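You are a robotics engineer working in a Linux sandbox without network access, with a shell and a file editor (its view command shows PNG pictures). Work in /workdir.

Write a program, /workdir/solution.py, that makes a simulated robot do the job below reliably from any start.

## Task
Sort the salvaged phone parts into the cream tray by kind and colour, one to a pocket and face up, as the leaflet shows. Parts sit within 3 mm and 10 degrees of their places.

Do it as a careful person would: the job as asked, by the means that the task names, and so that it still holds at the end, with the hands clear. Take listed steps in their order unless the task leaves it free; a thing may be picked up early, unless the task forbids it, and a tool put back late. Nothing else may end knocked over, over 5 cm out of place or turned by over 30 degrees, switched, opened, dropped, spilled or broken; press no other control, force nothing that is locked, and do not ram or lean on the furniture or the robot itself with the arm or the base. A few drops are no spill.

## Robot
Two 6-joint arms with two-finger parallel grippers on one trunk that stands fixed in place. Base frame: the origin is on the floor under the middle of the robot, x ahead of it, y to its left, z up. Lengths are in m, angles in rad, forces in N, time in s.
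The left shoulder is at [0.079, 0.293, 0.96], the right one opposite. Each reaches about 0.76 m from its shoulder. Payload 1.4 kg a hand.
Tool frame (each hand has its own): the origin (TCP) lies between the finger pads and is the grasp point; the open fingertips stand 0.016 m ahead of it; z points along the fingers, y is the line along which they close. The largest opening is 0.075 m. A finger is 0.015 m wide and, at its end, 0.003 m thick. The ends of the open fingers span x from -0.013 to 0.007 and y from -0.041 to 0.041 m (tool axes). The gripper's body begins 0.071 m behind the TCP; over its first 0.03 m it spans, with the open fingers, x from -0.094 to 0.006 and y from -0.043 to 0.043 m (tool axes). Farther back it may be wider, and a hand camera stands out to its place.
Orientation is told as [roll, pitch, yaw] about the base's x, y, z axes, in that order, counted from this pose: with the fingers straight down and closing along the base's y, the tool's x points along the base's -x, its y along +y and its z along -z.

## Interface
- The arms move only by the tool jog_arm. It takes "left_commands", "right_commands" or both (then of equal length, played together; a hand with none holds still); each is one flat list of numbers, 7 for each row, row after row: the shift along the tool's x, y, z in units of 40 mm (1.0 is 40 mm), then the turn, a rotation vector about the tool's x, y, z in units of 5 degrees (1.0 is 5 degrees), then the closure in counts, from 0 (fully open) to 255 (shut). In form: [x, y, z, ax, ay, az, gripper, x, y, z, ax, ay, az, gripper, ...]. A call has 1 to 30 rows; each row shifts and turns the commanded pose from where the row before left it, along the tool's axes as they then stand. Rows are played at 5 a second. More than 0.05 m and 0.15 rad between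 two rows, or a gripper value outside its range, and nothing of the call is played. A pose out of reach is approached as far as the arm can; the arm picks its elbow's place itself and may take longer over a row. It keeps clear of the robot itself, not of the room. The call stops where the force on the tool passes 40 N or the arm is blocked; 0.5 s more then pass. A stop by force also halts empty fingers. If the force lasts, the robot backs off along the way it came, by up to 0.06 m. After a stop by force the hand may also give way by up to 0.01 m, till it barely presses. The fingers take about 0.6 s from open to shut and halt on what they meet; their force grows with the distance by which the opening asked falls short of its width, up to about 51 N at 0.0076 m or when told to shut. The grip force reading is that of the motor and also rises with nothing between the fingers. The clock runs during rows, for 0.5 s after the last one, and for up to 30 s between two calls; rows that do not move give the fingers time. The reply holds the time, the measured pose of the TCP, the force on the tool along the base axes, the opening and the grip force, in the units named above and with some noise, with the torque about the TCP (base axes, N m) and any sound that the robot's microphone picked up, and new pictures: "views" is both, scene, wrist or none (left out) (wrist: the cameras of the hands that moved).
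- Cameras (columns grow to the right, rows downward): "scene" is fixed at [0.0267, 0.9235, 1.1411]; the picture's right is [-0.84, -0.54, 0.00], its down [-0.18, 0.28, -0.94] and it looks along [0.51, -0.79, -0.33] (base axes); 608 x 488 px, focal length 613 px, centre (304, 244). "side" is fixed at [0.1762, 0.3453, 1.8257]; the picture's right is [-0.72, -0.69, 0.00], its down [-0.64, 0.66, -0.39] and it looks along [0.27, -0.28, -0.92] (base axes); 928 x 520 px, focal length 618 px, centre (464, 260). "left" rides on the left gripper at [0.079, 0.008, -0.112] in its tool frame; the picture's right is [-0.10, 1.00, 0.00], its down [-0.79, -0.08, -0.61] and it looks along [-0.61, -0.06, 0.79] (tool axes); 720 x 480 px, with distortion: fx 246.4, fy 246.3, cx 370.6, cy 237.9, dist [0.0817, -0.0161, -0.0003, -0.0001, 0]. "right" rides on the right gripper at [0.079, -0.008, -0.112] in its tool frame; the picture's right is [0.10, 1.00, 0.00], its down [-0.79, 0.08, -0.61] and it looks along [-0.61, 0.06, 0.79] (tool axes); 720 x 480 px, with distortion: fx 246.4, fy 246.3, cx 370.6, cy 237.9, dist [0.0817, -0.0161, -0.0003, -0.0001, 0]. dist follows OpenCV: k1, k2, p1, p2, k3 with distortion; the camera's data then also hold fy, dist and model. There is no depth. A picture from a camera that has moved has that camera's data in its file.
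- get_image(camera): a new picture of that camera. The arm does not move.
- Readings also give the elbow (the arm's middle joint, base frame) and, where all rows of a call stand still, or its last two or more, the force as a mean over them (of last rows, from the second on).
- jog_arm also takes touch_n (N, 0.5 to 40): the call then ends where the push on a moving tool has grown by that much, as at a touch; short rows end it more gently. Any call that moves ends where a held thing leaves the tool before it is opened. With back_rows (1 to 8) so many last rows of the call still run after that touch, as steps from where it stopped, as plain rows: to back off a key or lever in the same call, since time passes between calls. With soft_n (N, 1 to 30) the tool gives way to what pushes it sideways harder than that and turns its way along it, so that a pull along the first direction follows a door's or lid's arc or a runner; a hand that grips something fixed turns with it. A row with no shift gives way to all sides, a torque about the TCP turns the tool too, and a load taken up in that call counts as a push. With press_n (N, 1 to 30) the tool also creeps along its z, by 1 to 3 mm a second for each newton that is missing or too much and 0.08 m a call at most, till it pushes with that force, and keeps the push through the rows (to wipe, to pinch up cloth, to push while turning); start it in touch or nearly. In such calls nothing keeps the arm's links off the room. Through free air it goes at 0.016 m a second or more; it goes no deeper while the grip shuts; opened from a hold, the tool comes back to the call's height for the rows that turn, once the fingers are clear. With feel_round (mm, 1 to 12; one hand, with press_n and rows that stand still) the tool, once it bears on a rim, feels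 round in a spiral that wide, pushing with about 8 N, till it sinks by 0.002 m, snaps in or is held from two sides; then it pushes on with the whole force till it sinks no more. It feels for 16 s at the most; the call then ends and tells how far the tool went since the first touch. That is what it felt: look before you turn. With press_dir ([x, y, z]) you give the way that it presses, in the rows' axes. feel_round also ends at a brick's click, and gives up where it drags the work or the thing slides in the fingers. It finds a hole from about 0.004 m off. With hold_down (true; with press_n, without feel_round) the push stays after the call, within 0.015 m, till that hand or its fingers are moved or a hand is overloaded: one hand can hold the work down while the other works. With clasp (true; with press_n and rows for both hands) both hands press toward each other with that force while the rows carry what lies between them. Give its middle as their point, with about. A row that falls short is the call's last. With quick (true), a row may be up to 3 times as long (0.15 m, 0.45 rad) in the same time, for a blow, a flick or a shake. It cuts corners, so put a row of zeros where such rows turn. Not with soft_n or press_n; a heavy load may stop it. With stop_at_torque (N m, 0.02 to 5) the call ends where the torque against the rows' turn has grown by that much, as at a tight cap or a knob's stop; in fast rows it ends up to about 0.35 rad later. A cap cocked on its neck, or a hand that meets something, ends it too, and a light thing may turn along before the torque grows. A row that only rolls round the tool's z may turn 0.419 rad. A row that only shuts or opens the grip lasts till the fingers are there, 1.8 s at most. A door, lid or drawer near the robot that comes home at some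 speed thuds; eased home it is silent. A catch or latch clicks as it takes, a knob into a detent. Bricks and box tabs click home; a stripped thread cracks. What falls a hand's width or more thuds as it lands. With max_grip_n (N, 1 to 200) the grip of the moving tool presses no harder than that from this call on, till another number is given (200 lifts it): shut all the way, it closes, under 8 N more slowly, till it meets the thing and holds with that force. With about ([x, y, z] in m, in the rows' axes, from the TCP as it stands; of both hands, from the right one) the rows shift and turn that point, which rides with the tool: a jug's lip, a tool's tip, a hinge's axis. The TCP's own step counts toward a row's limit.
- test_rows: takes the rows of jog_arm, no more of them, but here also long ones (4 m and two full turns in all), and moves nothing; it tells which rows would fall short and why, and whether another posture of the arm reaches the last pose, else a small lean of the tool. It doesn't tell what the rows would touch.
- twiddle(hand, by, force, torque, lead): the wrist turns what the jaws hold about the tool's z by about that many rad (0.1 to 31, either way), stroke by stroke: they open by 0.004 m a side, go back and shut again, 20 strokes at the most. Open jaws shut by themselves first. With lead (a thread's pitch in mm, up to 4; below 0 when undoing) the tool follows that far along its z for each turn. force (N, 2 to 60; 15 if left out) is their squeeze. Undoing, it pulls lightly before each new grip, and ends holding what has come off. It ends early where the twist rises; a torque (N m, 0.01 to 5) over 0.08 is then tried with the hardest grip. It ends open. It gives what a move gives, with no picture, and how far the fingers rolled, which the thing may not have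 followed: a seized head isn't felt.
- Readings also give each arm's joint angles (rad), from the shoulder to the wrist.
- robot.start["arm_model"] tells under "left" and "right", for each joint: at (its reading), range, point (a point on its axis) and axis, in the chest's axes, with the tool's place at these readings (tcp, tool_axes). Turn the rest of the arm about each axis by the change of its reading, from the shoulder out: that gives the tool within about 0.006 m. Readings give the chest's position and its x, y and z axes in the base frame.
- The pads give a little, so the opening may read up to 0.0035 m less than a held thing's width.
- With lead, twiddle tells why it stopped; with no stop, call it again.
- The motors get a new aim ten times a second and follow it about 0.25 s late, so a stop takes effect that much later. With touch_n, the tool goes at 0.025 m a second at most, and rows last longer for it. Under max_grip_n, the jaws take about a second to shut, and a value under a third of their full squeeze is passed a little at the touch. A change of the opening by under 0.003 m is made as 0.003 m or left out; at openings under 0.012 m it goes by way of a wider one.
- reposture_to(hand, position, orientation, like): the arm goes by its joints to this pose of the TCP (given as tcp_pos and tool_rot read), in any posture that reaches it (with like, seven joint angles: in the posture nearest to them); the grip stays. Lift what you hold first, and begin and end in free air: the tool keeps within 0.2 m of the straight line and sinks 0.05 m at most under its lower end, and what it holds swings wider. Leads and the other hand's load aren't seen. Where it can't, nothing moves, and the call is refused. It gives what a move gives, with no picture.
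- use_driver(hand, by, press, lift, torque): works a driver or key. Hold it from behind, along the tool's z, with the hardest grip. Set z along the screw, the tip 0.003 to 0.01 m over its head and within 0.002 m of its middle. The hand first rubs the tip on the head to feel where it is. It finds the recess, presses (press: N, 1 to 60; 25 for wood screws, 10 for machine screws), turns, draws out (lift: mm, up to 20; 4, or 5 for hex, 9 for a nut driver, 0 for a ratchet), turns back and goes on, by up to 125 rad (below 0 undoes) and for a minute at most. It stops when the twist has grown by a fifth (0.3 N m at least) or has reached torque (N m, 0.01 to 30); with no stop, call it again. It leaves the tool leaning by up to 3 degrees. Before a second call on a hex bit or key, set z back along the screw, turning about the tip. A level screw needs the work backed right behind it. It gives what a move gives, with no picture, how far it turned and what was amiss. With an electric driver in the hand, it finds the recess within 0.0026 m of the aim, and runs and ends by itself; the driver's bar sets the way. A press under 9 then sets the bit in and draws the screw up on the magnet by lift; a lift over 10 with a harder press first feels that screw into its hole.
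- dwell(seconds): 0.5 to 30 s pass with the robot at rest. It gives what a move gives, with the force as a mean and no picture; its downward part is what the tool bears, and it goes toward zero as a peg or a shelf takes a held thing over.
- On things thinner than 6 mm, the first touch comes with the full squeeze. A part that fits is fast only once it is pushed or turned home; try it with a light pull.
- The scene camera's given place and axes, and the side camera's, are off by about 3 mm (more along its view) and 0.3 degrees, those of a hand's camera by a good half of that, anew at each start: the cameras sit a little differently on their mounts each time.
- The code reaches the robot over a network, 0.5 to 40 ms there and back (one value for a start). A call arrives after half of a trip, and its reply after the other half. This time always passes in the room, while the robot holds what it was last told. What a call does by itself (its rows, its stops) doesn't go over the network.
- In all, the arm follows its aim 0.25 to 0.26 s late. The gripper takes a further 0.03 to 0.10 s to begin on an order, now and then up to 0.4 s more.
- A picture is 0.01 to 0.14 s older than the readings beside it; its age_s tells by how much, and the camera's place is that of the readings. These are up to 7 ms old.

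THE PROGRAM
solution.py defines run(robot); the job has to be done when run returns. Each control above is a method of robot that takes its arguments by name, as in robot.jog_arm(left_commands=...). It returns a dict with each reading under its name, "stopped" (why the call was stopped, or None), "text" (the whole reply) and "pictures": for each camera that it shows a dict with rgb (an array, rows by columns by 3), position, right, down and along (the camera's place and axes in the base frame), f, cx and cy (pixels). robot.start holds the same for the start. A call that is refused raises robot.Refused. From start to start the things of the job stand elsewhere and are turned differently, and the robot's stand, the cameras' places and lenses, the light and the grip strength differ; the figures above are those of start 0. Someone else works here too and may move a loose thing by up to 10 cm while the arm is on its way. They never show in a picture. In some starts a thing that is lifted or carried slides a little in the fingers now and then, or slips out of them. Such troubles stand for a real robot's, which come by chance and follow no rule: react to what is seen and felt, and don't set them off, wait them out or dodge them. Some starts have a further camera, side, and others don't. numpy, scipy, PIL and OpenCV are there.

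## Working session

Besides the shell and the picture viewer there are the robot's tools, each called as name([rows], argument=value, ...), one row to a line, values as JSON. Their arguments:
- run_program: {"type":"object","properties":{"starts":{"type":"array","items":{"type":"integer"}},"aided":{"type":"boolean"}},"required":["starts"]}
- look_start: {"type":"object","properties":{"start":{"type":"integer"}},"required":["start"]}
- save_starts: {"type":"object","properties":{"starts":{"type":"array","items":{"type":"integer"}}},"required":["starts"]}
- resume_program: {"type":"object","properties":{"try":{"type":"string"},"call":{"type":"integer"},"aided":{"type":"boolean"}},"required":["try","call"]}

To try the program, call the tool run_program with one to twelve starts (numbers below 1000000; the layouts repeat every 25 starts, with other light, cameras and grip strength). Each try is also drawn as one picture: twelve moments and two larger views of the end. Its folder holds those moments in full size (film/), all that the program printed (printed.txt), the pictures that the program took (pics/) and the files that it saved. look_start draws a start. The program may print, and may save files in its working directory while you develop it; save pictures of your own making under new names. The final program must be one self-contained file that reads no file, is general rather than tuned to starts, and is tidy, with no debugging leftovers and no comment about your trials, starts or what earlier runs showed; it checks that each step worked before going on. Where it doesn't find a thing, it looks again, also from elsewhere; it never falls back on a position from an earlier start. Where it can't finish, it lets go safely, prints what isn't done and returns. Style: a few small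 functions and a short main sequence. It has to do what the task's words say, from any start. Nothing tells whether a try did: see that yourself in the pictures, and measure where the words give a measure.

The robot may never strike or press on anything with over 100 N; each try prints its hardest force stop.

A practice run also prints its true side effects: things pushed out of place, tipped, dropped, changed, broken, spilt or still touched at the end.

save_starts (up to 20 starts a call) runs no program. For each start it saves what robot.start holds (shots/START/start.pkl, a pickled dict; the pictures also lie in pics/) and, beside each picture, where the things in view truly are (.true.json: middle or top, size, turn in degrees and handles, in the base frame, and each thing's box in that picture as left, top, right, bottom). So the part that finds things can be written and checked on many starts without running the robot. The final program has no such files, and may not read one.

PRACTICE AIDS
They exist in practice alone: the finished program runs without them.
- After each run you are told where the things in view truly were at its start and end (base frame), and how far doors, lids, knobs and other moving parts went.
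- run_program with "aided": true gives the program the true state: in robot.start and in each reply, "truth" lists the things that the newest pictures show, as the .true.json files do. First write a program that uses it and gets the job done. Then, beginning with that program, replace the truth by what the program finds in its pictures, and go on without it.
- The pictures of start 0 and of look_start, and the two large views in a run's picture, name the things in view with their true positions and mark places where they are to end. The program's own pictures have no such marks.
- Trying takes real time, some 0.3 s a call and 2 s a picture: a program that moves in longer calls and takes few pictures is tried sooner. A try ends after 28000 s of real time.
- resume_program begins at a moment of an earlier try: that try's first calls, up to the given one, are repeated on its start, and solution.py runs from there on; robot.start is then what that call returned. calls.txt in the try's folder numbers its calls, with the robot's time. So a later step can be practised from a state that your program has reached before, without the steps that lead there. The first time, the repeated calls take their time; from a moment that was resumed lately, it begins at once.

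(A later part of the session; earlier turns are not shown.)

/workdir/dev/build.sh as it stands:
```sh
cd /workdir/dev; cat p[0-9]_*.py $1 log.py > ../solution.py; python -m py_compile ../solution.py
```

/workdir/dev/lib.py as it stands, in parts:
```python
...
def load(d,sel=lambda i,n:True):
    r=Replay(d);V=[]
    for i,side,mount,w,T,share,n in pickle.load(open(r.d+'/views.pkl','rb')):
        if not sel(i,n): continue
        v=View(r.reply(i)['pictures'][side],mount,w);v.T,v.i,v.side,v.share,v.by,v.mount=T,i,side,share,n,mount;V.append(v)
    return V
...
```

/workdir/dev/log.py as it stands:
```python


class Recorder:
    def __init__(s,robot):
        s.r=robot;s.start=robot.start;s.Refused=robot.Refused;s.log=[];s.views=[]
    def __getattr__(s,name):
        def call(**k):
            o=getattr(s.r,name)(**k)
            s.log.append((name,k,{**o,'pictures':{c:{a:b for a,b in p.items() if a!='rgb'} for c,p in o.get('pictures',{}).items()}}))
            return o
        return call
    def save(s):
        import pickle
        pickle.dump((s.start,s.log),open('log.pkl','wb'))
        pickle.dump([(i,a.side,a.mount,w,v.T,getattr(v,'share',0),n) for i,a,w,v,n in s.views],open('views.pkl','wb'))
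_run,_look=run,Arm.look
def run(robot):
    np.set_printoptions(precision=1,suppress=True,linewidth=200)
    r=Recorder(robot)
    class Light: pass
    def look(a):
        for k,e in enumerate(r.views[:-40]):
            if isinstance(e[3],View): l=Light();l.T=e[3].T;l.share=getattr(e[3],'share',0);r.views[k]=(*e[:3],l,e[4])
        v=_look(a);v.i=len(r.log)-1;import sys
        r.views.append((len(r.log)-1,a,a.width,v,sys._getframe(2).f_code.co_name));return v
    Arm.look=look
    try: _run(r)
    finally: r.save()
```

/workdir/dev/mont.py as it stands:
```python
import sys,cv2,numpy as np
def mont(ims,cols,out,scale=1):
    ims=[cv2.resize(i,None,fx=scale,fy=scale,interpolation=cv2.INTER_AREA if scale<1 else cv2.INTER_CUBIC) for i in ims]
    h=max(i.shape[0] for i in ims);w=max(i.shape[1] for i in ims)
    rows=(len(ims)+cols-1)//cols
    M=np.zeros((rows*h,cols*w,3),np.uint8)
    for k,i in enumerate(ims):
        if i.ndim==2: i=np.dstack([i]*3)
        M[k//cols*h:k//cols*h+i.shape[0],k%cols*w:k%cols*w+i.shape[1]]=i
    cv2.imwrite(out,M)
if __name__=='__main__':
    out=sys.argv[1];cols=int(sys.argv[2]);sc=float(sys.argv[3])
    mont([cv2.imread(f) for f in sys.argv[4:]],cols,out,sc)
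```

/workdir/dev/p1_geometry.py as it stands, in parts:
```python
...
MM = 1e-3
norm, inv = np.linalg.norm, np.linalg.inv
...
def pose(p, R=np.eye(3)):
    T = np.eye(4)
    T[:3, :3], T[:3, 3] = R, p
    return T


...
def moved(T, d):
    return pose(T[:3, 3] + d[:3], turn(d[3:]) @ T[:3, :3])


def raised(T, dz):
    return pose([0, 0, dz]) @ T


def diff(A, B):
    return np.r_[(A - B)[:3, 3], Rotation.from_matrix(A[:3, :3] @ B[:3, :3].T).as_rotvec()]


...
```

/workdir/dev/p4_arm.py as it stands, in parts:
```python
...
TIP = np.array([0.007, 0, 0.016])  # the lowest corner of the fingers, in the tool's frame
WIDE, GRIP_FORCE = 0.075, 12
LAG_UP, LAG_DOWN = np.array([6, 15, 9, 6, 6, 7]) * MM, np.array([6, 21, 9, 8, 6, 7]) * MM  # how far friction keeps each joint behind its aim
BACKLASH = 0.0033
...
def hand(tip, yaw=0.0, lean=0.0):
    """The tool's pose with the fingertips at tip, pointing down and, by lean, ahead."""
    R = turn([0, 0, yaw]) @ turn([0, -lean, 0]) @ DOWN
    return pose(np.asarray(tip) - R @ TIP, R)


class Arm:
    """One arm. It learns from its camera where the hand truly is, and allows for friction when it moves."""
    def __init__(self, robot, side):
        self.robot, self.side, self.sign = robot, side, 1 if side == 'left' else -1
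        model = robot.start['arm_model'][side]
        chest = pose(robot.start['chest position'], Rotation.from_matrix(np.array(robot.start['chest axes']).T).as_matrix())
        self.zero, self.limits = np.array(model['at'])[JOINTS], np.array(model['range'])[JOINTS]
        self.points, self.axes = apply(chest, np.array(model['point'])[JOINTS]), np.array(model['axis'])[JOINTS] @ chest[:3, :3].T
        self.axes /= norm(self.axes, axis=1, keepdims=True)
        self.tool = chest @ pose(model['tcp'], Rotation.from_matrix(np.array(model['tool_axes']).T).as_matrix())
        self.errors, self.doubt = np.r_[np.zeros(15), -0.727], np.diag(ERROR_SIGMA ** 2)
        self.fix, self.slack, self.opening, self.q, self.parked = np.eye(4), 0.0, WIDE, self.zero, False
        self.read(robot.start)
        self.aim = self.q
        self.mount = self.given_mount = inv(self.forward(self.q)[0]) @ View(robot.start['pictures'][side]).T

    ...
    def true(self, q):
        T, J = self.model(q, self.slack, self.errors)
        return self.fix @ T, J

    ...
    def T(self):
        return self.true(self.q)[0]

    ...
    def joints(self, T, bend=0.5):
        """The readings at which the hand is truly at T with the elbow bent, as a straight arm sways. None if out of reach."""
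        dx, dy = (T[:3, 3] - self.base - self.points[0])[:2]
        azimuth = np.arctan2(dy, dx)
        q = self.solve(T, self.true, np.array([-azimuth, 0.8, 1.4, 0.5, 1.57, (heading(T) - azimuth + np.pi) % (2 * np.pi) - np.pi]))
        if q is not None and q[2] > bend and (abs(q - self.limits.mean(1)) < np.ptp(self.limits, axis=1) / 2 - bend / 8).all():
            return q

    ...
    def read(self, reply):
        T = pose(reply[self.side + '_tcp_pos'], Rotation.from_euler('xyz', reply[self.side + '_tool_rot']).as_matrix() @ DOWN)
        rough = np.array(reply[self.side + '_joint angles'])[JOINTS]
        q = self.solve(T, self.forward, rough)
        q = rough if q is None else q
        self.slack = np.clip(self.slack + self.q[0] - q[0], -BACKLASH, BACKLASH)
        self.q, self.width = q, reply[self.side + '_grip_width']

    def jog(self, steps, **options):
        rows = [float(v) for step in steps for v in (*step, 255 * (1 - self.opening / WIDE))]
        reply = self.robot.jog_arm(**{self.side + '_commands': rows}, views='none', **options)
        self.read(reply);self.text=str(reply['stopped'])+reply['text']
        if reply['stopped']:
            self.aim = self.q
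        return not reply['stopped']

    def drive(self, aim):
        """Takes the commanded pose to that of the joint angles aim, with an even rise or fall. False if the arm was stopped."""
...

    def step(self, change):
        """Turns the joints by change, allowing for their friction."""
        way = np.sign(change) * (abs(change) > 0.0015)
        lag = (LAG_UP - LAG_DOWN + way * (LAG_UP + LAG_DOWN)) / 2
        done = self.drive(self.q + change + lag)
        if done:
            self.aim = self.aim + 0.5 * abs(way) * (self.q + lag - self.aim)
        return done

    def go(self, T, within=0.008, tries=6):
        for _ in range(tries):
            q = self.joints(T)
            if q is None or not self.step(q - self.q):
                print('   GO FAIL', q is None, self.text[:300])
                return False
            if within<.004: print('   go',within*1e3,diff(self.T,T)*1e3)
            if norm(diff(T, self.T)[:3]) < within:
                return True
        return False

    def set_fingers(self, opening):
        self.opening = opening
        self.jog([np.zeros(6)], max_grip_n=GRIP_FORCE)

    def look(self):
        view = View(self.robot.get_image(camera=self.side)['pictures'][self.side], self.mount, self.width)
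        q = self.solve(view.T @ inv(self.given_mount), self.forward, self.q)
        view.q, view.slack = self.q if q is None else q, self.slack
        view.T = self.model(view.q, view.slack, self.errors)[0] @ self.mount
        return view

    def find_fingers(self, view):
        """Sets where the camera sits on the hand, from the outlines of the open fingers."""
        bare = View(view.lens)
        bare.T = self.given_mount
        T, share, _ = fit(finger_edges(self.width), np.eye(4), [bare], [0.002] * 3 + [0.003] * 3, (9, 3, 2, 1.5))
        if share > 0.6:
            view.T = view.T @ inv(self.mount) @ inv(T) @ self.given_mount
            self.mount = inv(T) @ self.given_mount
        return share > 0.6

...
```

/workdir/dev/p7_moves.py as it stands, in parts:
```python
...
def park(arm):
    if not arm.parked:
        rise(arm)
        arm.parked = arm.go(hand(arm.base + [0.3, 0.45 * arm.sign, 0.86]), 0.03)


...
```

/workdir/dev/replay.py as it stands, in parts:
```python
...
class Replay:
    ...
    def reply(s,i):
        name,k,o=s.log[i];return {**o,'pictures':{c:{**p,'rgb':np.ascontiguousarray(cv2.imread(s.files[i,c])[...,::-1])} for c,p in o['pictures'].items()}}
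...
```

```bash
cd /workdir/dev; cat > e2.py <<'E'
from lib import *
D=pickle.load(open(glob.glob('/workdir/runs/'+sys.argv[1])[-1]+'/D.pkl','rb'))
for g in range(4):
    G=D[60*g:60*g+60];print(G[0][:2],G[0][6],'creep',np.std([d[8]-d[7] for d in G],0)*1e3)
    for n in (1,3,6,12):
        s=''
        for j in range(6):
            for w in(1,-1):
                x=[(d[5]-d[8])[j]*1e3 for d in G if d[2]==n and d[3][j]==w]
                s+='%5.1f±%3.1f '%(np.mean(x),np.std(x)) if x else '          '
            s+='|'
        print('%2d'%n,s)
E
python e2.py '017*'
```

```text
('left', (0.61, 0.11, 0.79)) [0.4 1.1 1.  0.6 1.8 0.3] creep [0.4 1.2 2.1 2.4 0.7 0.7]
 1   5.6±1.6  -3.8±2.3 | 17.2±4.2 -23.3±4.0 |  6.8±6.8 -12.3±7.6 |  2.9±5.1  -7.6±3.8 |  7.4±2.7  -4.3±2.7 |  8.5±1.9  -5.8±3.7 |
 3   5.8±2.5  -4.4±1.8 | 18.2±2.9 -19.7±3.2 |  1.9±5.6 -12.1±6.1 |  5.4±7.4  -6.1±2.6 |  8.6±2.5  -8.1±1.2 |  9.4±1.3  -6.8±2.3 |
 6   4.9±1.7  -3.2±0.5 | 15.2±3.6 -20.3±3.8 | -2.5±10.9  -5.2±6.2 |  2.6±3.2  -7.4±3.6 |  8.8±1.9  -7.0±2.8 |  8.0±2.2  -4.7±2.5 |
12   5.3±1.6  -3.3±2.2 | 15.8±2.7 -20.2±1.5 | -2.5±7.6  -7.9±4.6 |  4.1±4.7  -4.4±4.2 |  9.1±4.1  -3.6±2.4 |  8.5±3.5  -6.2±2.3 |
('left', (0.45, 0.13, 0.79)) [0.4 0.8 1.4 0.9 1.6 0.4] creep [0.4 0.8 1.3 1.3 0.7 0.5]
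 1   8.9±1.9  -3.6±2.4 | 13.3±6.3 -21.9±4.0 | 14.0±7.3  -4.2±4.0 |  8.0±0.0 -13.9±3.4 |  9.0±2.2  -4.6±2.3 |  6.1±1.4  -4.6±3.7 |
 3   8.7±1.8  -1.7±2.0 | 15.6±2.7 -23.0±2.3 | 15.7±2.5   7.9±7.1 | -4.7±2.1 -16.8±2.7 |  8.8±2.5  -4.7±1.8 |  6.7±1.3  -7.6±2.9 |
 6   6.5±2.1  -0.1±1.7 | 10.6±3.4 -23.7±2.6 | 14.7±5.2  -1.5±0.0 |          -14.4±3.8 |  8.5±3.2  -5.4±1.3 |  6.2±3.1  -6.9±3.0 |
12   7.2±2.0  -0.1±1.7 | 10.5±2.2 -23.3±2.7 | 14.8±5.6           |          -16.1±4.0 |  9.3±2.3  -5.9±1.5 |  7.2±3.2  -6.7±1.7 |
('right', (0.46, -0.1, 0.79)) [0.4 0.9 1.2 1.  1.6 0.4] creep [0.7 1.  1.7 1.3 1.2 0.6]
 1   3.7±0.6  -4.9±2.2 | 13.4±2.6 -27.5±3.5 | 25.7±14.4  -8.5±0.0 | -2.6±5.2 -17.8±8.3 |  8.7±2.4  -3.4±2.5 |  5.8±2.1  -8.7±2.4 |
 3   3.8±1.3  -4.1±1.3 | 10.0±4.2 -27.1±7.0 | 31.1±21.8   1.0±3.4 | -2.2±0.0 -18.1±11.3 |  9.4±1.8  -6.4±1.6 |  7.0±3.3  -8.1±2.0 |
 6   4.4±1.2  -3.3±2.3 | 13.2±2.3 -29.4±9.6 | 29.3±21.8           |  6.2±0.0 -17.9±12.2 |  9.8±2.9  -2.0±0.4 |  6.6±2.8  -8.5±2.0 |
12   4.0±2.4  -5.3±1.5 | 13.2±0.9 -31.9±18.2 | 37.1±45.6           | -3.3±5.0 -24.0±25.6 | 10.3±2.4  -4.5±1.8 |  6.2±3.6  -8.5±3.2 |
('right', (0.6, -0.09, 0.79)) [0.4 1.1 0.8 0.7 1.8 0.4] creep [0.5 1.5 2.8 2.2 1.  0.7]
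 1   3.3±1.4  -6.7±1.5 | 18.4±4.9 -28.0±3.9 | 11.3±17.4  11.8±0.0 |  6.7±7.4 -12.9±9.4 |  7.0±2.2  -8.2±2.5 |  5.1±1.4  -9.0±1.5 |
 3   2.7±1.1  -6.4±1.2 | 14.4±1.6 -23.5±7.9 | 15.6±18.3   4.3±10.3 |  3.8±11.9 -13.8±7.0 |  6.4±2.6  -8.1±2.4 |  6.0±2.7 -10.0±1.8 |
 6   1.5±2.1  -6.2±1.2 | 12.8±6.8 -24.4±3.5 | 16.8±14.7   8.7±0.0 |  3.5±10.4 -12.7±7.9 |  7.3±0.0  -8.7±2.1 |  5.7±1.0  -8.4±1.9 |
12   1.1±2.2  -6.7±1.9 | 14.4±4.9 -21.3±8.1 | 13.6±13.4 -17.3±0.0 |  6.4±6.6  -9.2±10.2 |  5.8±2.4  -9.7±3.2 |  6.0±1.2  -7.9±2.4 |
```

```bash
cd /workdir/dev; cat > e3.py <<'E'
from lib import *
D=pickle.load(open(glob.glob('/workdir/runs/'+sys.argv[1])[-1]+'/D.pkl','rb'))
f=lambda v:' '.join('%6.1f'%x for x in v*1e3)
for g in (2,):
    G=D[60*g:60*g+60];q0=G[0][6]
    for d in G[:8]+G[30:60]: print('%2d'%d[2],'a',f((d[5]-q0)[1:4]),'| q',f((d[7]-q0)[1:4]),'| q',f((d[8]-q0)[1:4]),'| a-q',f((d[5]-d[8])),d[3])
r=Replay(sys.argv[1]);print(r.log[350][2]['text'])
E
python e3.py '017*'
```

```text
 1 a   24.2  -19.4   11.5 | q    6.5   -6.0    3.1 | q    9.0  -10.9    7.3 | a-q   -2.0   15.1   -8.5    4.2   -1.5    9.1 [-1.  1. -1.  1. -1.  1.]
 3 a   30.4  -29.6   -4.9 | q   17.0  -27.3   -0.3 | q   17.0  -27.3   -0.3 | a-q    3.5   13.4   -2.3   -4.6    6.2    7.1 [ 1.  1. -1. -1.  1.  1.]
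 6 a   -9.1   -9.9    9.7 | q   10.6  -17.6    3.5 | q   10.6  -17.6    3.5 | a-q    1.2  -19.6    7.8    6.2   -1.6   -5.4 [-1. -1.  1.  1. -1. -1.]
12 a   37.2    2.7   19.8 | q   23.1   -7.8   16.2 | q   23.1   -7.8   16.2 | a-q    5.3   14.0   10.5    3.6    8.7    6.0 [1. 1. 1. 1. 1. 1.]
 1 a   -3.6    6.5    2.2 | q   22.4   -7.5    8.5 | q   22.5   -7.4    8.2 | a-q   -4.3  -26.1   13.9   -6.0    9.6  -10.1 [-1. -1.  1. -1.  1. -1.]
 3 a   -5.5  -23.1   24.6 | q   18.5  -25.9   25.4 | q   18.7  -27.5   26.8 | a-q    4.7  -24.1    4.4   -2.2    9.9   -3.3 [ 1. -1. -1.  1.  1. -1.]
 6 a   -9.5   -7.6    9.8 | q   10.3  -17.9   13.9 | q   10.5  -18.2   14.1 | a-q    2.9  -20.0   10.7   -4.2   -1.8   -8.7 [ 1. -1.  1. -1. -1. -1.]
12 a   29.1   -1.7   -5.4 | q   13.6  -10.6   -3.1 | q   16.8  -12.7   -1.6 | a-q    4.0   12.3   11.0   -3.8    7.2   -8.1 [ 1.  1.  1. -1.  1. -1.]
 6 a   33.0  -31.1    5.0 | q   18.3  -50.7   19.4 | q   18.9  -51.0   20.0 | a-q    4.6   14.1   19.9  -15.1    8.9   -9.3 [ 1.  1.  1. -1.  1. -1.]
12 a   -9.3  -35.9    8.0 | q   19.6  -65.7   27.4 | q   19.6  -65.7   27.4 | a-q   -3.2  -28.9   29.8  -19.5   11.1  -11.4 [-1. -1.  1. -1.  1. -1.]
 1 a  -10.3  -48.7    9.5 | q   16.1  -69.4   28.2 | q   15.5  -68.2   25.8 | a-q    3.3  -25.7   19.5  -16.3    5.5   -8.4 [ 1. -1.  1. -1.  1. -1.]
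 3 a  -11.9  -52.5   10.2 | q   14.4  -78.9   27.5 | q   14.5  -79.2   24.1 | a-q    4.6  -26.4   26.6  -13.9    8.8   -9.0 [ 1. -1.  1. -1.  1. -1.]
 6 a  -13.0  -62.0   12.4 | q   14.2  -87.6   28.1 | q   14.3  -88.2   28.6 | a-q    3.9  -27.3   26.2  -16.3    9.3  -10.7 [ 1. -1.  1. -1.  1. -1.]
12 a  -12.3  -72.0   11.0 | q   11.1  -93.6   23.5 | q   11.5  -94.4   23.9 | a-q    5.8  -23.9   22.4  -12.9   14.6    6.4 [ 1. -1.  1. -1.  1.  1.]
 1 a   32.7  -79.1    8.5 | q   16.8 -100.0   25.6 | q   16.9  -99.0   24.5 | a-q   -6.5   15.8   19.8  -16.0   11.9    5.8 [-1.  1.  1. -1.  1.  1.]
 3 a  -12.5  -82.9   10.5 | q   11.4 -106.0   24.3 | q   10.5 -105.8   24.2 | a-q   -5.6  -22.9   22.9  -13.7   11.6   -8.0 [-1. -1.  1. -1.  1. -1.]
 6 a   32.6  -91.6    8.4 | q   20.2 -113.3   23.3 | q   20.2 -113.3   23.3 | a-q    5.5   12.4   21.8  -15.0   13.9    9.6 [ 1.  1.  1. -1.  1.  1.]
12 a   -4.5  -94.7   11.8 | q   23.1 -130.1   32.7 | q   23.1 -130.1   32.7 | a-q   -6.4  -27.6   35.4  -20.8   -3.6   -9.3 [-1. -1.  1. -1. -1. -1.]
 1 a   -3.0 -111.2   19.4 | q   19.7 -125.9   29.8 | q   19.8 -126.5   30.3 | a-q    4.6  -22.8   15.3  -10.9   -7.1  -11.7 [ 1. -1.  1. -1. -1. -1.]
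 3 a   -7.2 -109.1   16.1 | q   18.7 -132.0   29.9 | q   19.0 -133.3   30.9 | a-q    2.4  -26.2   24.1  -14.9   -6.1   -6.6 [ 1. -1.  1. -1. -1. -1.]
 6 a  -12.5 -112.7   16.3 | q   21.2 -145.5   33.3 | q   20.8 -144.6   32.9 | a-q   -5.6  -33.3   31.9  -16.6    7.5    3.3 [-1. -1.  1. -1.  1.  1.]
12 a   -9.1 -127.9   13.0 | q   11.2 -149.6   27.1 | q   10.7 -148.7   26.7 | a-q    2.8  -19.8   20.8  -13.8    8.8   -5.7 [ 1. -1.  1. -1.  1. -1.]
 1 a   29.6 -128.0   12.0 | q   15.2 -153.2   28.8 | q   16.0 -156.3   31.1 | a-q   -5.4   13.6   28.3  -19.0    9.7    5.8 [-1.  1.  1. -1.  1.  1.]
 3 a  -14.1 -140.3   14.2 | q   14.8 -171.1   39.6 | q   14.8 -170.8   39.2 | a-q    1.3  -28.9   30.6  -25.0   -4.9   -8.8 [ 1. -1.  1. -1. -1. -1.]
 6 a  -10.2 -153.8   22.7 | q   17.1 -191.8   47.0 | q   16.8 -191.4   46.8 | a-q   -4.0  -27.1   37.6  -24.1   12.4    3.8 [-1. -1.  1. -1.  1.  1.]
12 a   -7.4 -178.4   33.5 | q   20.1 -214.0   60.3 | q   19.8 -212.6   59.2 | a-q   -6.3  -27.2   34.1  -25.7   -2.9   -8.0 [-1. -1.  1. -1. -1. -1.]
 1 a   -5.4 -200.5   41.0 | q   24.0 -240.7   68.2 | q   24.7 -242.7   69.6 | a-q   -5.6  -30.1   42.2  -28.5   10.6  -11.9 [-1. -1.  1. -1.  1. -1.]
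 3 a   -4.6 -221.8   53.0 | q   20.6 -263.4   77.5 | q   20.1 -262.1   76.7 | a-q    2.9  -24.7   40.3  -23.6    9.6    0.8 [ 1. -1.  1. -1.  1.  1.]
 6 a   -4.7 -246.8   61.7 | q   29.8 -303.8   97.9 | q   30.2 -304.9   98.6 | a-q   -6.2  -34.8   58.1  -36.9   -2.5  -11.7 [-1. -1.  1. -1. -1. -1.]
12 a    1.6 -290.0   82.0 | q   32.9 -345.2  114.0 | q   32.6 -345.1  114.1 | a-q    2.1  -31.0   55.1  -32.1    7.3  -15.1 [ 1. -1.  1. -1.  1. -1.]
 1 a    6.6 -333.0   99.8 | q   41.5 -382.3  130.6 | q   42.0 -384.2  132.2 | a-q   -6.2  -35.4   51.2  -32.4   10.1   -7.7 [-1. -1.  1. -1.  1. -1.]
 3 a   16.5 -367.0  112.8 | q   42.9 -423.8  146.2 | q   43.2 -424.5  146.5 | a-q    4.3  -26.7   57.5  -33.7   12.1  -11.1 [ 1. -1.  1. -1.  1. -1.]
 6 a   18.2 -407.4  129.0 | q   52.8 -462.2  159.1 | q   53.5 -463.6  159.7 | a-q   -5.1  -35.3   56.2  -30.7   13.3   -8.3 [-1. -1.  1. -1.  1. -1.]
12 a   22.5 -446.8  143.9 | q   53.6 -491.2  162.4 | q   53.8 -492.4  163.4 | a-q   -0.4  -31.4   45.5  -19.5   -3.6    3.5 [ 1. -1.  1. -1. -1.  1.]
 1 a   26.7 -471.6  149.4 | q   53.6 -528.1  177.5 | q   56.3 -532.6  180.6 | a-q   -9.1  -29.6   61.0  -31.2    6.5   -9.7 [-1. -1.  1. -1.  1. -1.]
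 3 a   32.0 -515.2  169.2 | q   80.2 -608.2  218.4 | q   80.9 -610.8  219.4 | a-q   -6.0  -48.8   95.6  -50.2   10.1    7.6 [-1. -1.  1. -1.  1.  1.]
 6 a   53.2 -591.1  207.0 | q  107.0 -678.5  253.2 | q  107.6 -679.7  253.8 | a-q   -4.8  -54.4   88.6  -46.7    7.5   -5.9 [-1. -1.  1. -1.  1. -1.]
12 a   82.8 -665.4  240.0 | q  180.1 -873.9  349.0 | q  176.6 -866.9  345.5 | a-q    1.0  -93.8  201.5 -105.5    8.9    1.1 [ 1. -1.  1. -1.  1.  1.]
t: 462.0
left_tcp_pos: [0.3058, 0.4482, 0.8812]
left_tool_rot: [0.003, -0.002, 0.004]
left_wrist_force: [0.5, -0.9, -0.6]
left_mean force: [0.91, -0.09, -0.25]
left_moment: [0.06, 0.0, -0.02]
left_grip_width: 0.0749
left_finger_force: 0.1
left_joint angles: [-0.471, 0.271, 0.0, 1.918, 0.951, 1.573, -0.468]
left_elbow: [0.14, 0.3408, 1.2138]
right_tcp_pos: [0.5226, -0.0658, 0.8836]
right_tool_rot: [0.112, -0.274, -0.024]
right_wrist_force: [-1.6, -0.1, -2.1]
right_mean force: [-1.86, -0.61, -1.84]
right_moment: [0.06, 0.0, -0.02]
right_grip_width: 0.0749
right_finger_force: 0.0
right_joint angles: [0.438, 0.946, 0.0, 0.82, 1.079, 1.592, 0.445]
right_elbow: [0.2719, -0.2009, 1.1143]
right joints allow a turn about the tool's z of: [1.571, -2.618]
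chest position: [-0.0001, -0.0002, 0.96]
chest axes: [[1.0, 0.0, 0.0], [0.0, 1.0, 0.0], [0.0, 0.0, 1.0]]
```

```bash
cd /workdir/dev; python - <<'E'
s=open('p4_arm.py').read()
s=s.replace("LAG_UP, LAG_DOWN = np.array([6, 15, 9, 6, 6, 7]) * MM, np.array([6, 21, 9, 8, 6, 7]) * MM  # how far friction keeps each joint behind its aim",
"LAG, SAG = np.array([4.5, 18.5, 8.5, 6, 7, 7]) / 1000, np.array([0, 4, 0, 1, 0, 0]) / 1000  # how far friction and weight keep each joint off its aim")
s=s.replace("        self.aim = self.q\n        self.mount","        self.aim, self.steps = self.q, 0\n        self.mount")
s=s.replace("""        if reply['stopped']:
            self.aim = self.q
""","""        if reply['stopped']:
            self.aim, self.steps = self.q, 0
""")
a=s.index("    def step(");b=s.index("    def set_fingers")
s=s[:a]+'''    def step(self, change):
        """Turns the joints by change, allowing for their friction, and learns from the result where the robot's own aim lies."""
        way = np.sign(change) * (abs(change) > 0.001)
        if not self.drive(self.q + change + way * LAG - SAG):
            return False
        self.steps += 1
        self.aim = self.aim + abs(way) * np.clip(self.q + way * LAG - SAG - self.aim, -0.02, 0.02) * max(0.15, 1 / (self.steps + 0.5))
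        return True

    def miss(self, T):
        """From the fingertips' pose to theirs at T."""
        return diff(T @ pose(TIP), self.T @ pose(TIP))

    def go(self, T, within=0.008, tries=4):
        for _ in range(tries):
            q = self.joints(T)
            if q is None or not self.step(q - self.q):
                print('   GO FAIL', q is None, self.text[:100])
                return False
            if norm(self.miss(T)[:3]) < within:
                return True
        return False

    def settle(self, T, within, tries):
        """Creeps up on T. Each joint that turns comes to rest a little off, so it turns only those that are worth it, mostly the wrist's."""
        weights = np.array([1, 1, 0.55, 0.035, 0.035, 0.04])
        for _ in range(tries):
            F, J = self.true(self.q)
            miss = self.miss(T) * weights
            if norm(miss[:3]) < within and norm(miss[3:]) < 0.0012:
                break
            J = np.vstack([J[:3] + np.cross(J[3:].T, F[:3, :3] @ TIP).T, J[3:]]) * weights[:, None]
            changes = [np.linalg.pinv(J * used) @ miss * used for used in list(product((0, 1), repeat=6))[1:]]
            change=min(changes, key=lambda d: norm(miss - J @ d) ** 2 + norm(0.0028 * J * (d != 0)) ** 2)
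            if not self.step(change):
                return False
            print('   settle',''.join('.+-'[int(np.sign(c))] for c in change),-self.miss(T)*1e3)
        return True

'''+s[b:]
open('p4_arm.py','w').write(s)
E
cat > x_fric.py <<'E'


def run(robot):
    import pickle
    L, R = arms = [Arm(robot, s) for s in ('left', 'right')]
    rng=np.random.default_rng(1);D=[]
    park(R)
    for arm,p,lean in ((L,(.61,.11,.78),.56),(L,(.45,.13,.78),.1),(R,(.46,-.1,.78),.1),(R,(.6,-.09,.78),.5)):
        if arm is R: park(L)
        arm.parked=False
        for k in range(8):
            arm.go(hand(arm.base+[.42,.25*arm.sign,.8]+rng.normal(size=3)*[.03,.03,0],0,lean),.02)
            H=hand(arm.base+p+rng.normal(size=3)*[.01,.01,0],0,lean)
            n=len(robot.log);arm.go(raised(H,.025),.005);print('hover',len(robot.log)-n,-arm.miss(raised(H,.025))*1e3)
            n=len(robot.log);arm.settle(raised(H,.006),.002,3);n1=len(robot.log)-n;H=moved(H,np.r_[rng.normal(size=3)*.0005,0,0,0])
            n=len(robot.log);arm.settle(H,.0007,8);print('RESULT',n1,len(robot.log)-n,-arm.miss(H)*1e3)
    park(R)
E
sh build.sh x_fric.py
```

```text
(no output)
```

resume_program(try="017_start26", call=0)

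```text
refused: call: 1 to 490 in that try
```

run_program(starts=[26])

```text
start 26: the program ran to its end; ended at 488 s after 262 calls; force stops 0; side effects: none; picture: runs/018_start26/film.png
truly, at the start (base frame, m): charge port board middle [0.571, -0.363, 0.732], turned 66.0 degrees; charge port board middle [0.635, -0.377, 0.732], turned -119.0 degrees; charge port board middle [0.545, 0.338, 0.732], turned 100.0 degrees; charge port board middle [0.607, 0.338, 0.732], turned 101.0 degrees; charge port board middle [0.549, 0.246, 0.732], turned -84.0 degrees; charge port board middle [0.422, 0.338, 0.732], turned -96.0 degrees; dual sim holder middle [0.53, -0.259, 0.731], turned -104.0 degrees; dual sim holder middle [0.596, -0.274, 0.731], turned 78.0 degrees; dual sim holder middle [0.511, -0.351, 0.731], turned 75.0 degrees; dual sim holder middle [0.363, 0.338, 0.731], turned -111.0 degrees; dual sim holder middle [0.657, -0.287, 0.731], turned -113.0 degrees; dual sim holder middle [0.605, 0.246, 0.731], turned 75.0 degrees; camera bezel middle [0.415, -0.234, 0.731], turned -121.0 degrees; camera module middle [0.387, 0.188, 0.726], turned -65.0 degrees; camera bezel middle [0.39, -0.323, 0.731], turned -90.0 degrees; camera module middle [0.477, -0.365, 0.727], turned 30.0 degrees
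truly, at the end (base frame, m): charge port board middle [0.571, -0.363, 0.732], turned 66.0 degrees; charge port board middle [0.635, -0.377, 0.732], turned -119.0 degrees; charge port board middle [0.545, 0.343, 0.732], turned 102.0 degrees; charge port board middle [0.608, 0.344, 0.732], turned 102.0 degrees; charge port board middle [0.551, 0.252, 0.732], turned -83.0 degrees; charge port board middle [0.422, 0.34, 0.732], turned -95.0 degrees; dual sim holder middle [0.53, -0.259, 0.731], turned -104.0 degrees; dual sim holder middle [0.596, -0.274, 0.731], turned 78.0 degrees; dual sim holder middle [0.511, -0.351, 0.731], turned 75.0 degrees; dual sim holder middle [0.363, 0.339, 0.731], turned -110.0 degrees; dual sim holder middle [0.657, -0.287, 0.731], turned -113.0 degrees; dual sim holder middle [0.607, 0.252, 0.731], turned 76.0 degrees; camera bezel middle [0.415, -0.234, 0.731], turned -121.0 degrees; camera module middle [0.389, 0.187, 0.724], turned -66.0 degrees; camera bezel middle [0.39, -0.323, 0.731], turned -90.0 degrees; camera module middle [0.477, -0.365, 0.727], turned 30.0 degrees
. [-2.5 -1.2 -3.6 12.3  3.   0. ]
RESULT 1 8 [-2.5 -1.2 -3.6 12.3  3.   0. ]
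hover 2 [-0.9  0.9 -2.4 -0.   6.   1.7]
   settle ..+-+. [-2.9 -1.4  1.  -2.6 -6.  -2.7]
   settle .+.-.. [ -1.2  -0.6  -3.2   1.7 -15.   -4. ]
   settle .-.... [ -0.8  -0.2  -1.7   2.6 -15.   -1.8]
   settle .+.-.- [ -0.3   0.   -4.3  -2.6 -10.    3.5]
   settle ..-+.. [ 0.1 -0.1  0.9 -6.1 -4.   1.1]
RESULT 3 2 [ 0.1 -0.1  0.9 -6.1 -4.   1.1]
hover 1 [-0.2 -2.2 -3.6 -2.6  9.   0.3]
   settle ..+--. [ 0.4  0.2  5.4 14.  -4.   2.8]
   settle .+.-.. [-2.3 -0.6 -4.6  6.2  9.   2. ]
   settle ..-+.- [-1.3  0.  -1.5  6.1 11.   5.7]
   settle ..+-+. [ 0.2  0.1  3.8  7.9 -1.   2.4]
   settle .+.-.. [-1.3  0.2 -0.3  9.7  2.   4.9]
   settle ...-+. [-0.7 -0.4  0.1  6.1  1.   3. ]
   settle ...-.. [  1.5   0.5   0.5  10.5 -10.    2.4]
   settle ...+.. [ 0.3  0.1  0.   8.8 -4.   3.3]
RESULT 3 5 [ 0.3  0.1  0.   8.8 -4.   3.3]
hover 2 [-3.5 -0.7 -3.2 -3.5  9.  -0.2]
   settle .+.-.- [-1.7 -0.3  0.3 -4.4  4.   5.3]
   settle .+.-.+ [-2.1 -0.7 -1.5 -2.6  4.   2.9]
   settle ...-.. [-1.6 -0.3 -1.5 -0.9  2.   4.1]
   settle ...-.- [-0.4 -0.4 -2.1 -2.6 -3.   6.8]
   settle .-...+ [-1.8 -0.5 -3.3  0.  -1.   0.7]
   settle .-.... [-2.5 -0.9 -3.1 -1.8  1.   2. ]
   settle ..-... [-1.8 -0.6 -2.7 -0.  -2.   1.5]
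   settle ..-... [-1.8 -0.6 -2.7  0.  -2.   1.8]
   settle ..-... [-1.7 -0.5 -2.7  0.  -2.   2. ]
RESULT 1 8 [-1.7 -0.5 -2.7  0.  -2.   2. ]
   GO FAIL True Nonet: 446.6
left_tcp_pos: [0.3055, 0.4502, 0.88]
left_tool_rot: [0.005, -0.003, 0.002]
left_wrist_f
hover 0 [-228.8 -144.2   -3.5   -4.4   -3.    -3.1]
   settle ++-+++ [-70.1  26.4 -63.9 -36.6 -52.8 -33.4]
   settle -+-+-- [-25.7 -12.2 -13.   -8.1  22.    8.1]
   settle .+-+-+ [-9.2 -3.8 -5.7  6.2 18.   4.6]
   settle .+-... [-4.1 -1.8 -2.6 10.5  4.   4. ]
   settle ...-.. [-2.  -0.9 -3.8 15.7 -8.   5.6]
   settle ..-... [  1.    0.4   0.6  23.4 -27.1   5.4]
   settle ...+.. [ -2.1  -1.2  -0.3  20.  -22.1   3.7]
   settle ...-.+ [ -0.1   0.2   3.5  30.1 -36.3  -1. ]
   settle .+-+.- [ -8.9  -3.1 -13.    3.5  32.    2.7]
   settle ..-..- [  4.8   1.6   5.3  22.6 -29.1   7.3]
   settle ..++.+ [-4.9 -2.3 -3.4 10.5  4.   2. ]
RESULT 3 8 [-4.9 -2.3 -3.4 10.5  4.   2. ]
hover 1 [-1.  -3.  -1.1  1.8  0.   4.7]
   settle .+.--+ [ 0.9  0.8  2.8 18.4  0.9  0.3]
   settle ..+-.- [-3.1 -1.  -1.2 14.1  8.   3.8]
   settle ...-.- [-0.8 -0.3 -0.1 16.7 -1.   4.3]
   settle ...-.. [-0.5  0.1 -0.2 18.4 -2.1  2.9]
RESULT 1 3 [-0.5  0.1 -0.2 18.4 -2.1  2.9]
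```

```bash
cd /workdir/runs/018*; grep RESULT printed.txt; grep hover printed.txt | head -12; head -60 printed.txt
```

```text
RESULT 3 2 [ -0.3   0.5  -0.7 -17.8   5.   -9.2]
RESULT 1 6 [ -0.2   0.2  -0.4 -14.4   5.   -4.2]
RESULT 1 4 [ -0.2   0.6   0.3 -24.   13.8   3.9]
RESULT 2 3 [  0.4   0.    1.  -14.4 -11.  -15. ]
RESULT 1 2 [  0.1   0.1  -0.6 -19.4  -6.1   1.7]
RESULT 2 2 [ 0.6  0.3 -0.3 -2.5  5.  -0.5]
RESULT 1 5 [ -0.1  -0.2   0.7 -11.9  19.   -6.3]
RESULT 2 8 [ -1.8   0.1  -2.6 -13.6   8.   -5.9]
RESULT 1 4 [-0.1  0.4 -0.4 -3.  -1.   4.1]
RESULT 2 6 [ 0.6  0.1 -0.4 -9.   6.   4.6]
RESULT 1 3 [ 0.1  0.1  1.1 -7.  13.   4.6]
RESULT 1 8 [  0.6  -0.1  -0.8 -16.9  -1.   -0.4]
RESULT 2 1 [ 0.4 -0.2  0.8 -2.  21.   4.2]
RESULT 2 8 [  0.4   0.3  -0.7 -12.    6.    1.4]
RESULT 1 2 [-0.6  0.   0.2 -1.   9.  -0.8]
RESULT 1 2 [-0.2  0.1  0.2 -5.  11.   6.7]
RESULT 2 3 [ 0.2  0.6  0.1 -5.   9.   9.4]
RESULT 1 2 [ 0.3 -0.1  0.8  5.  24.  -4.2]
RESULT 3 8 [ 0.2  0.1 -0.2  9.9 20.   5.4]
RESULT 2 6 [ 0.2 -0.2  0.9  4.  25.   1. ]
RESULT 2 2 [ 0.3  0.4  0.1 18.9 -8.  -3.3]
RESULT 1 3 [ -0.4   0.    0.7   2.9 -13.   -7.3]
RESULT 1 4 [-0.4 -0.5 -0.3  3.  18.  -3. ]
RESULT 2 1 [  0.5   0.   -0.4   3.1  14.  -12. ]
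RESULT 2 5 [-0.5  0.2  0.5 12.3  3.   7.4]
RESULT 2 1 [ 0.1 -0.3  0.1 12.2 -6.1 -6.6]
RESULT 1 8 [-2.5 -1.2 -3.6 12.3  3.   0. ]
RESULT 3 2 [ 0.1 -0.1  0.9 -6.1 -4.   1.1]
RESULT 3 5 [ 0.3  0.1  0.   8.8 -4.   3.3]
RESULT 1 8 [-1.7 -0.5 -2.7  0.  -2.   2. ]
RESULT 3 8 [-4.9 -2.3 -3.4 10.5  4.   2. ]
RESULT 1 3 [-0.5  0.1 -0.2 18.4 -2.1  2.9]
hover 1 [ 1.9  3.4 -3.  -4.3  5.   2.7]
hover 1 [ 1.   3.1 -0.8 -1.7 -0.   5.2]
hover 1 [ 1.7  3.5 -0.2 -2.5 -4.   2.7]
hover 2 [ 0.8  2.7 -1.6 -5.9 -4.   4.6]
hover 1 [ 2.2  2.3 -2.1  1.7 -2.   2.4]
hover 3 [-0.9  2.  -2.8  1.7  3.   1.3]
hover 1 [ 0.5  3.4 -3.5 -2.6  3.   3.7]
hover 1 [ 1.7  3.9 -1.8  1.7 -7.   4.4]
hover 1 [ 1.5  0.4 -3.   4.   2.   7.7]
hover 1 [ 1.   2.4 -3.6  1.   2.   1.4]
hover 1 [ 1.5  2.   0.6  0.  -5.   8.3]
hover 1 [-0.3  2.8 -0.4 -2.  -3.   1.1]
hover 1 [ 1.9  3.4 -3.  -4.3  5.   2.7]
   settle ..+--. [ -4.8   2.1  -4.3 -20.4   9.9  -6.5]
   settle ..-..+ [  1.7  -1.    4.6 -30.3  -9.3  -2. ]
   settle .+...- [  0.5  -0.6   1.3 -25.4  -3.1 -11.4]
   settle .+.-++ [ -1.    0.1  -1.2 -21.3   6.9  -6.5]
   settle ...-.- [ -0.3   0.5  -0.7 -17.8   5.   -9.2]
RESULT 3 2 [ -0.3   0.5  -0.7 -17.8   5.   -9.2]
hover 1 [ 1.   3.1 -0.8 -1.7 -0.   5.2]
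   settle .+.--. [  0.4  -0.5   1.5 -13.6  14.   -6.3]
   settle ..+-.- [-3.1  1.6 -2.  -7.6 15.  -8.8]
   settle ...-.+ [ -1.4   0.6  -1.4 -13.6   8.   -5. ]
   settle ...-.. [ -1.2   0.6  -1.4 -13.6   8.   -3.1]
   settle ...-.. [ -1.2   0.6  -1.3 -13.6   8.   -3.1]
   settle ...-.. [ -1.2   0.6  -1.3 -13.6   8.   -3.1]
   settle ...-.. [ -0.2   0.2  -0.4 -14.4   5.   -4.2]
RESULT 1 6 [ -0.2   0.2  -0.4 -14.4   5.   -4.2]
hover 1 [ 1.7  3.5 -0.2 -2.5 -4.   2.7]
   settle .+.--+ [  0.   -0.1   0.1 -17.9  13.9  -1.7]
   settle ..+--. [ -0.7   0.6  -0.  -21.3  15.9  -6.3]
   settle ...-.. [ -0.4   0.7   0.2 -21.3  13.9  -5.1]
   settle .....+ [ -0.2   0.8   0.3 -22.2  13.8   0.7]
   settle .....+ [ -0.2   0.6   0.3 -24.   13.8   3.9]
RESULT 1 4 [ -0.2   0.6   0.3 -24.   13.8   3.9]
hover 2 [ 0.8  2.7 -1.6 -5.9 -4.   4.6]
   settle ..+--. [ -2.    0.6  -3.  -17.8   2.9  -4.8]
   settle ..-..- [ -0.    0.3  -2.3 -17.8  -4.   -6.1]
   settle ..+-.- [ -0.2   0.1  -3.1 -17.7 -11.   -7.5]
   settle ..-+.. [  0.3  -0.6   1.  -19.4 -10.   -9.4]
   settle .....- [  0.4   0.    1.  -14.4 -11.  -15. ]
RESULT 2 3 [  0.4   0.    1.  -14.4 -11.  -15. ]
hover 1 [ 2.2  2.3 -2.1  1.7 -2.   2.4]
   settle ..+--. [ -1.4   0.2   0.1 -13.6   2.   -7.5]
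   settle .+.-.. [ -0.4   0.7   0.4 -13.5  -4.   -6.4]
   settle .....+ [  0.1   0.1  -0.6 -19.4  -6.1   1.7]
RESULT 1 2 [  0.1   0.1  -0.6 -19.4  -6.1   1.7]
hover 3 [-0.9  2.  -2.8  1.7  3.   1.3]
   settle .+.--. [ 1.3 -1.   3.1 -8.5  3.  -5.7]
   settle .+...- [ -0.4  -0.1  -2.2  -2.5  12.  -10.5]
   settle ..+-++ [ 0.7  0.8  0.2 -0.   5.   1.2]
   settle ....-. [ 0.6  0.3 -0.3 -2.5  5.  -0.5]
RESULT 2 2 [ 0.6  0.3 -0.3 -2.5  5.  -0.5]
hover 1 [ 0.5  3.4 -3.5 -2.6  3.   3.7]
   settle .+.--. [  0.4   0.6  -1.2 -10.2  15.   -3. ]
   settle ..+-.+ [  1.4   0.3   2.9 -13.6   7.9   5.9]
   settle .+..-- [  0.   -0.2  -2.9 -13.6  15.   -5.2]
   settle .-.+.- [-2.1  0.7 -2.4 -9.4 24.  -5.7]
   settle ..-... [  1.2  -0.5   0.9 -13.6  12.   -5.9]
   settle ...+.. [ -0.1  -0.2   0.7 -11.9  19.   -6.3]
RESULT 1 5 [ -0.1  -0.2   0.7 -11.9  19.   -6.3]
hover 1 [ 1.7  3.9 -1.8  1.7 -7.   4.4]
   settle .+.--. [  2.2  -0.8   1.4 -15.3   5.   -7.2]
   settle ...+.. [-1.2  0.7 -2.3 -9.4 17.  -7.7]
   settle ..+-.- [  0.3   0.2   2.1  -7.6   8.  -10.8]
   settle .+...+ [ -1.5   0.3  -1.2 -10.2  14.   -6.4]
   settle ...-.- [  0.6  -0.   -1.  -10.2   3.  -11. ]
   settle .....+ [  0.5  -0.2  -1.1 -11.9   3.   -9.2]
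   settle .....- [  0.3   0.2  -2.2  -9.3   3.  -12.2]
   settle .-.+.+ [ -1.7   0.6  -2.4 -10.2   9.   -6.6]
   settle ..-... [-1.8  0.8 -3.7 -9.3  9.  -7.5]
   settle .-...+ [ -1.8   0.1  -2.6 -13.6   8.   -5.9]
```

```bash
cd /workdir/dev; cat > e4.py <<'E'
from lib import *
import io,contextlib
def steps(run,tail):
    g=dict(globals());src=''.join(open(f).read() for f in sorted(glob.glob('/workdir/dev/p[0-9]_*.py')))+open(tail).read();exec(src,g)
    r=Replay(run);S=[];A=g['Arm'];old=A.step
    def step(a,c):
        q,aim=a.q,a.aim;o=old(a,c);S.append((r.i,a.side,c,a.q-q,aim-q,q,a.T));return o
    A.step=step
    with contextlib.redirect_stdout(io.StringIO()): g['run'](r)
    return S
if __name__=='__main__':
    S=steps('018*','x_fric.py');pickle.dump(S,open('S18.pkl','wb'))
    print('low',[(s[0],s[1],round(s[6][2,3],3)) for s in S if s[6][2,3]<.05])
    f=lambda v:' '.join('%5.1f'%x if abs(x)>1e-9 else '    .' for x in v*1e3)
    F=[s for s in S if abs(s[2]).max()<.06]
    for s in F[:50]: print(s[0],'want',f(s[2]),'| err',f(s[3]-s[2]),'| a-q before',f(s[4]+SAG))
E
python e4.py
```

```text
low [(244, 'right', np.float64(0.012))]
5 want     .     . -15.0     .     .   3.5 | err   2.1  -1.5 -11.4   7.6   0.5   2.9 | a-q before   1.1   0.0  -1.6  -5.8  -7.9  -0.7
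6 want     .   8.8     .     .     . -10.0 | err  -2.7  -3.6   1.0  -0.3  -2.7   0.4 | a-q before  -2.1   1.5   0.4  -7.6  -0.5   4.8
7 want     .  14.2     .  -5.7   5.2   4.5 | err  -0.9   0.5   2.6  -0.1  -2.4  -0.7 | a-q before   2.7  21.4  -1.0   0.3   2.7  -7.3
8 want     .     .     .  -4.6     .  -5.1 | err   0.2   0.6  -2.6   5.3   2.0   0.7 | a-q before   0.9  18.1  -2.6  -5.9   9.0   7.6
11 want     .  35.9     . -23.2 -17.2     . | err  -3.2  -2.7   0.5  -2.1  -2.6  -1.9 | a-q before   4.2  19.0 -12.1   9.7   8.6   7.0
12 want     .     .  34.1 -42.0     .  -5.7 | err   0.8  -2.1   9.0   3.4   3.2   0.7 | a-q before   3.2  20.8  -0.5  -4.2  -4.8   1.9
13 want     .     .     . -13.8     .   6.1 | err  -0.4  -0.4   1.3   5.0  -0.7  -1.1 | a-q before  -0.8   2.1   0.9  -8.9  -3.2  -7.6
14 want     .     .     .  -6.6     .     . | err  -0.1   1.0  -1.9   7.8   0.9   1.6 | a-q before   0.4   0.4  -1.3 -10.3   0.7   8.0
15 want     .     .     .  -6.0     .     . | err  -0.0  -0.1  -0.1   6.3  -0.0  -0.0 | a-q before   0.1  -1.0   1.9 -12.6  -0.9  -1.6
16 want     .     .     .  -5.9     .     . | err   0.0   0.0   0.0   5.9   0.0   0.0 | a-q before   0.0   0.1   0.1 -11.3   0.0   0.0
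17 want     .     .     .  -5.9     .     . | err  -0.5   0.7  -4.0   5.9  -0.3  -1.1 | a-q before  -0.0  -0.0  -0.0 -11.1  -0.0  -0.0
20 want     .  36.7     . -20.7 -19.4   4.6 | err  -0.9  -2.1   4.8  -5.8  -0.5   2.1 | a-q before   5.3  21.1 -15.4  14.8   9.8  10.1
21 want     .     .  26.2 -29.1  -6.0     . | err  -0.6  -0.0  -1.0   4.4   0.3  -2.1 | a-q before   0.9  20.3  -4.8  -1.1  -6.6   5.2
22 want     .     .     .  -3.4     .     . | err  -0.8  -1.0   1.7   0.9   1.2   0.7 | a-q before   0.6   0.0   9.4  -9.7  -7.3   2.1
23 want     .     .     .     .     .   6.7 | err   1.3   0.6  -1.6   1.5   2.2  -1.3 | a-q before   0.8   1.0  -1.7  -6.7  -1.2  -0.7
24 want     .     .     .     .     .   6.0 | err   0.3   0.2  -0.3   0.1   0.3  -2.3 | a-q before  -1.3  -0.6   1.6  -1.5  -2.2   8.1
29 want     .     .  -8.0     .     .  -3.6 | err  -0.2   2.4   2.9  -4.3   1.5   1.2 | a-q before   2.0  -1.4   2.2  -3.1  -5.6   1.3
30 want     .     .  15.6 -21.7     .  -5.9 | err   0.7   0.7  11.4 -13.1   1.5   3.4 | a-q before   0.2  -2.4 -11.0   4.3  -1.5  -8.0
31 want     .     . -13.0  14.5     .     . | err  -0.8   1.4  -6.4   3.7  -2.6  -0.6 | a-q before  -0.7  -0.7  -1.2   5.1  -1.5  -9.9
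32 want     .     .     .     .     .  -7.7 | err   0.1  -1.1   2.5  -1.8   1.4   0.2 | a-q before   0.8  -1.4  -3.0   2.8   2.6   0.6
36 want     .  13.4     . -15.7     .     . | err  -0.9  -7.6  14.4 -10.2   2.5  -0.2 | a-q before   2.3   0.4   8.9  -9.5  -4.8   0.6
37 want     .     .     .     .     .   9.2 | err  -0.2   1.5   2.1  -5.9   0.1   0.3 | a-q before   0.9  24.9 -14.4   2.6  -2.5   0.2
40 want   7.1  -0.6  -6.1   9.8  -3.6   1.3 | err  -2.7  -0.3 -26.5  16.7  -1.8  -1.3 | a-q before   5.0  18.0 -13.7  14.4   3.9   8.1
41 want   2.7   0.3  26.5 -16.7   1.8   1.3 | err  -2.7  -1.6  13.1  -8.4  -0.2  -1.5 | a-q before   6.8   0.3  15.0  -8.2  -5.4   8.1
42 want     .  32.8     . -27.3  -8.5     . | err  -1.7  -5.8   1.5  -4.9  -3.3  -1.2 | a-q before   6.8   1.6  -2.6   1.1   7.1   8.2
43 want     .   6.1     .     .     .  -7.0 | err  -1.5   2.9   0.7  -0.2  -0.2   1.4 | a-q before   1.7  23.4  -1.5  -1.8  -4.2   1.2
44 want     .     .  17.8 -20.7   5.0   8.5 | err   1.1   0.3  -0.5  -1.3   5.0  -0.6 | a-q before   1.5  16.0  -0.7   0.2   0.2  -8.2
45 want     .     .     .     .  -5.0     . | err  -0.1  -0.3   2.8  -3.4   2.1  -0.3 | a-q before  -1.1  -0.3   9.0  -4.9   2.8   7.5
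48 want     .  30.3     . -22.3 -17.4     . | err   0.3   3.9  -2.5  -1.1   4.1   0.2 | a-q before   4.8  17.3 -17.4  14.7  11.0   7.9
49 want     .     .  22.7 -26.4     .   6.2 | err   0.2  -0.2 -10.3   7.9   4.1   2.1 | a-q before  -0.3  15.2   2.5  -5.1 -10.5  -0.2
50 want     .   5.1     .     .  -5.9  -7.8 | err  -0.1   3.3   5.0  -8.5  -1.9  -0.6 | a-q before  -0.2   0.2  17.2 -12.7  -4.1   5.2
51 want     .  -5.9     .   4.4     .  -3.3 | err  -0.2   4.9  -3.4   9.7   0.2   2.4 | a-q before   0.1  15.7  -5.0   8.5  -5.4  -6.4
52 want     .     .  -7.4     .     .     . | err  -0.5  -0.7  -0.4  -4.3   0.4  -0.3 | a-q before   0.2 -22.7   3.4  -2.3  -0.2  -9.0
53 want     .     .     .   5.4     .     . | err  -1.5   1.9  -5.3   5.2  -1.1   0.1 | a-q before   0.5   0.7  -8.1   4.3  -0.4   0.3
56 want     .  33.1     . -19.1 -22.5     . | err  -0.9   1.8  -6.2  -4.0  -0.6   0.3 | a-q before   4.1  21.6 -22.6  22.7   4.9  10.1
57 want     .     .     .   9.4     .     . | err  -2.2   1.4   7.9  -5.6   1.1  -1.3 | a-q before   0.9  17.0   6.2  -2.6  -6.5  -0.3
58 want     .     .  19.2 -29.2     .  -4.1 | err   1.9   0.2  -9.1  10.1   2.5  -0.9 | a-q before   2.2  -1.4  -7.9  10.8  -1.1   1.3
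59 want     .   3.2     .     .     .   7.7 | err  -0.1  -1.6   8.1  -3.8  -1.6  -1.7 | a-q before  -1.9  -0.2  16.2 -14.6  -2.5  -6.2
60 want     .     .     .  -6.7     .  -3.5 | err   0.4  -2.1   7.7 -10.2   0.9  -2.4 | a-q before   0.1  19.9  -8.1   3.8   1.6   8.4
61 want     .     .     .     .     .   2.0 | err  -0.1  -0.1   0.6  -0.7  -0.5   0.4 | a-q before  -0.4   2.1  -7.7   2.7  -0.9  -5.0
62 want     .     .     .     .     .  -1.4 | err   0.4   0.4   3.6  -3.8   0.6  -2.4 | a-q before   0.1   0.1  -0.6   0.7   0.5   6.6
63 want     .  -4.7     .   4.9     .   6.1 | err  -1.0   1.4   5.1  -0.3   0.4   0.2 | a-q before  -0.4  -0.4  -3.6   3.8  -0.6  -4.9
64 want     .     .  -6.1     .     .     . | err   0.6   1.4   8.7  -3.9   0.3  -1.2 | a-q before   1.0 -19.7  -5.1   6.2  -0.4   6.9
65 want     .  -7.5     .     .     .   4.3 | err  -1.7   4.5   1.8  -0.7  -2.3  -1.0 | a-q before  -0.6  -1.4 -15.9   3.9  -0.3   1.2
69 want     .  20.3     . -11.8     .     . | err  -0.8   4.4   6.9  -6.0   2.1   1.7 | a-q before   0.3  -0.6  19.4 -17.2  -6.7 -10.2
70 want     .  -8.7     .     .     .     . | err  -0.9   6.0  -1.1   0.3  -0.8  -1.0 | a-q before   0.8  14.7  -6.9  -0.9  -2.1  -1.7
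71 want     .  -5.0     .     .     .     . | err   0.5   4.2  -0.2   0.1   0.3  -0.5 | a-q before   0.9 -23.6   1.1  -0.3   0.8   1.0
72 want     .  -4.0     .     .     .     . | err  -0.5   1.6  -1.2   1.4  -0.2  -0.5 | a-q before  -0.5 -22.0   0.2  -0.1  -0.3   0.5
75 want     .  36.4     . -22.3 -13.9     . | err   0.1  16.5  -9.3   8.4  -3.5   0.9 | a-q before   3.8  12.2 -10.1  12.1   7.1  10.7
76 want     . -11.7     .     .   3.9     . | err  -0.2   8.4  -2.5   0.9   3.2  -0.3 | a-q before  -0.1   4.4   9.3 -13.1  -4.0  -0.9
```

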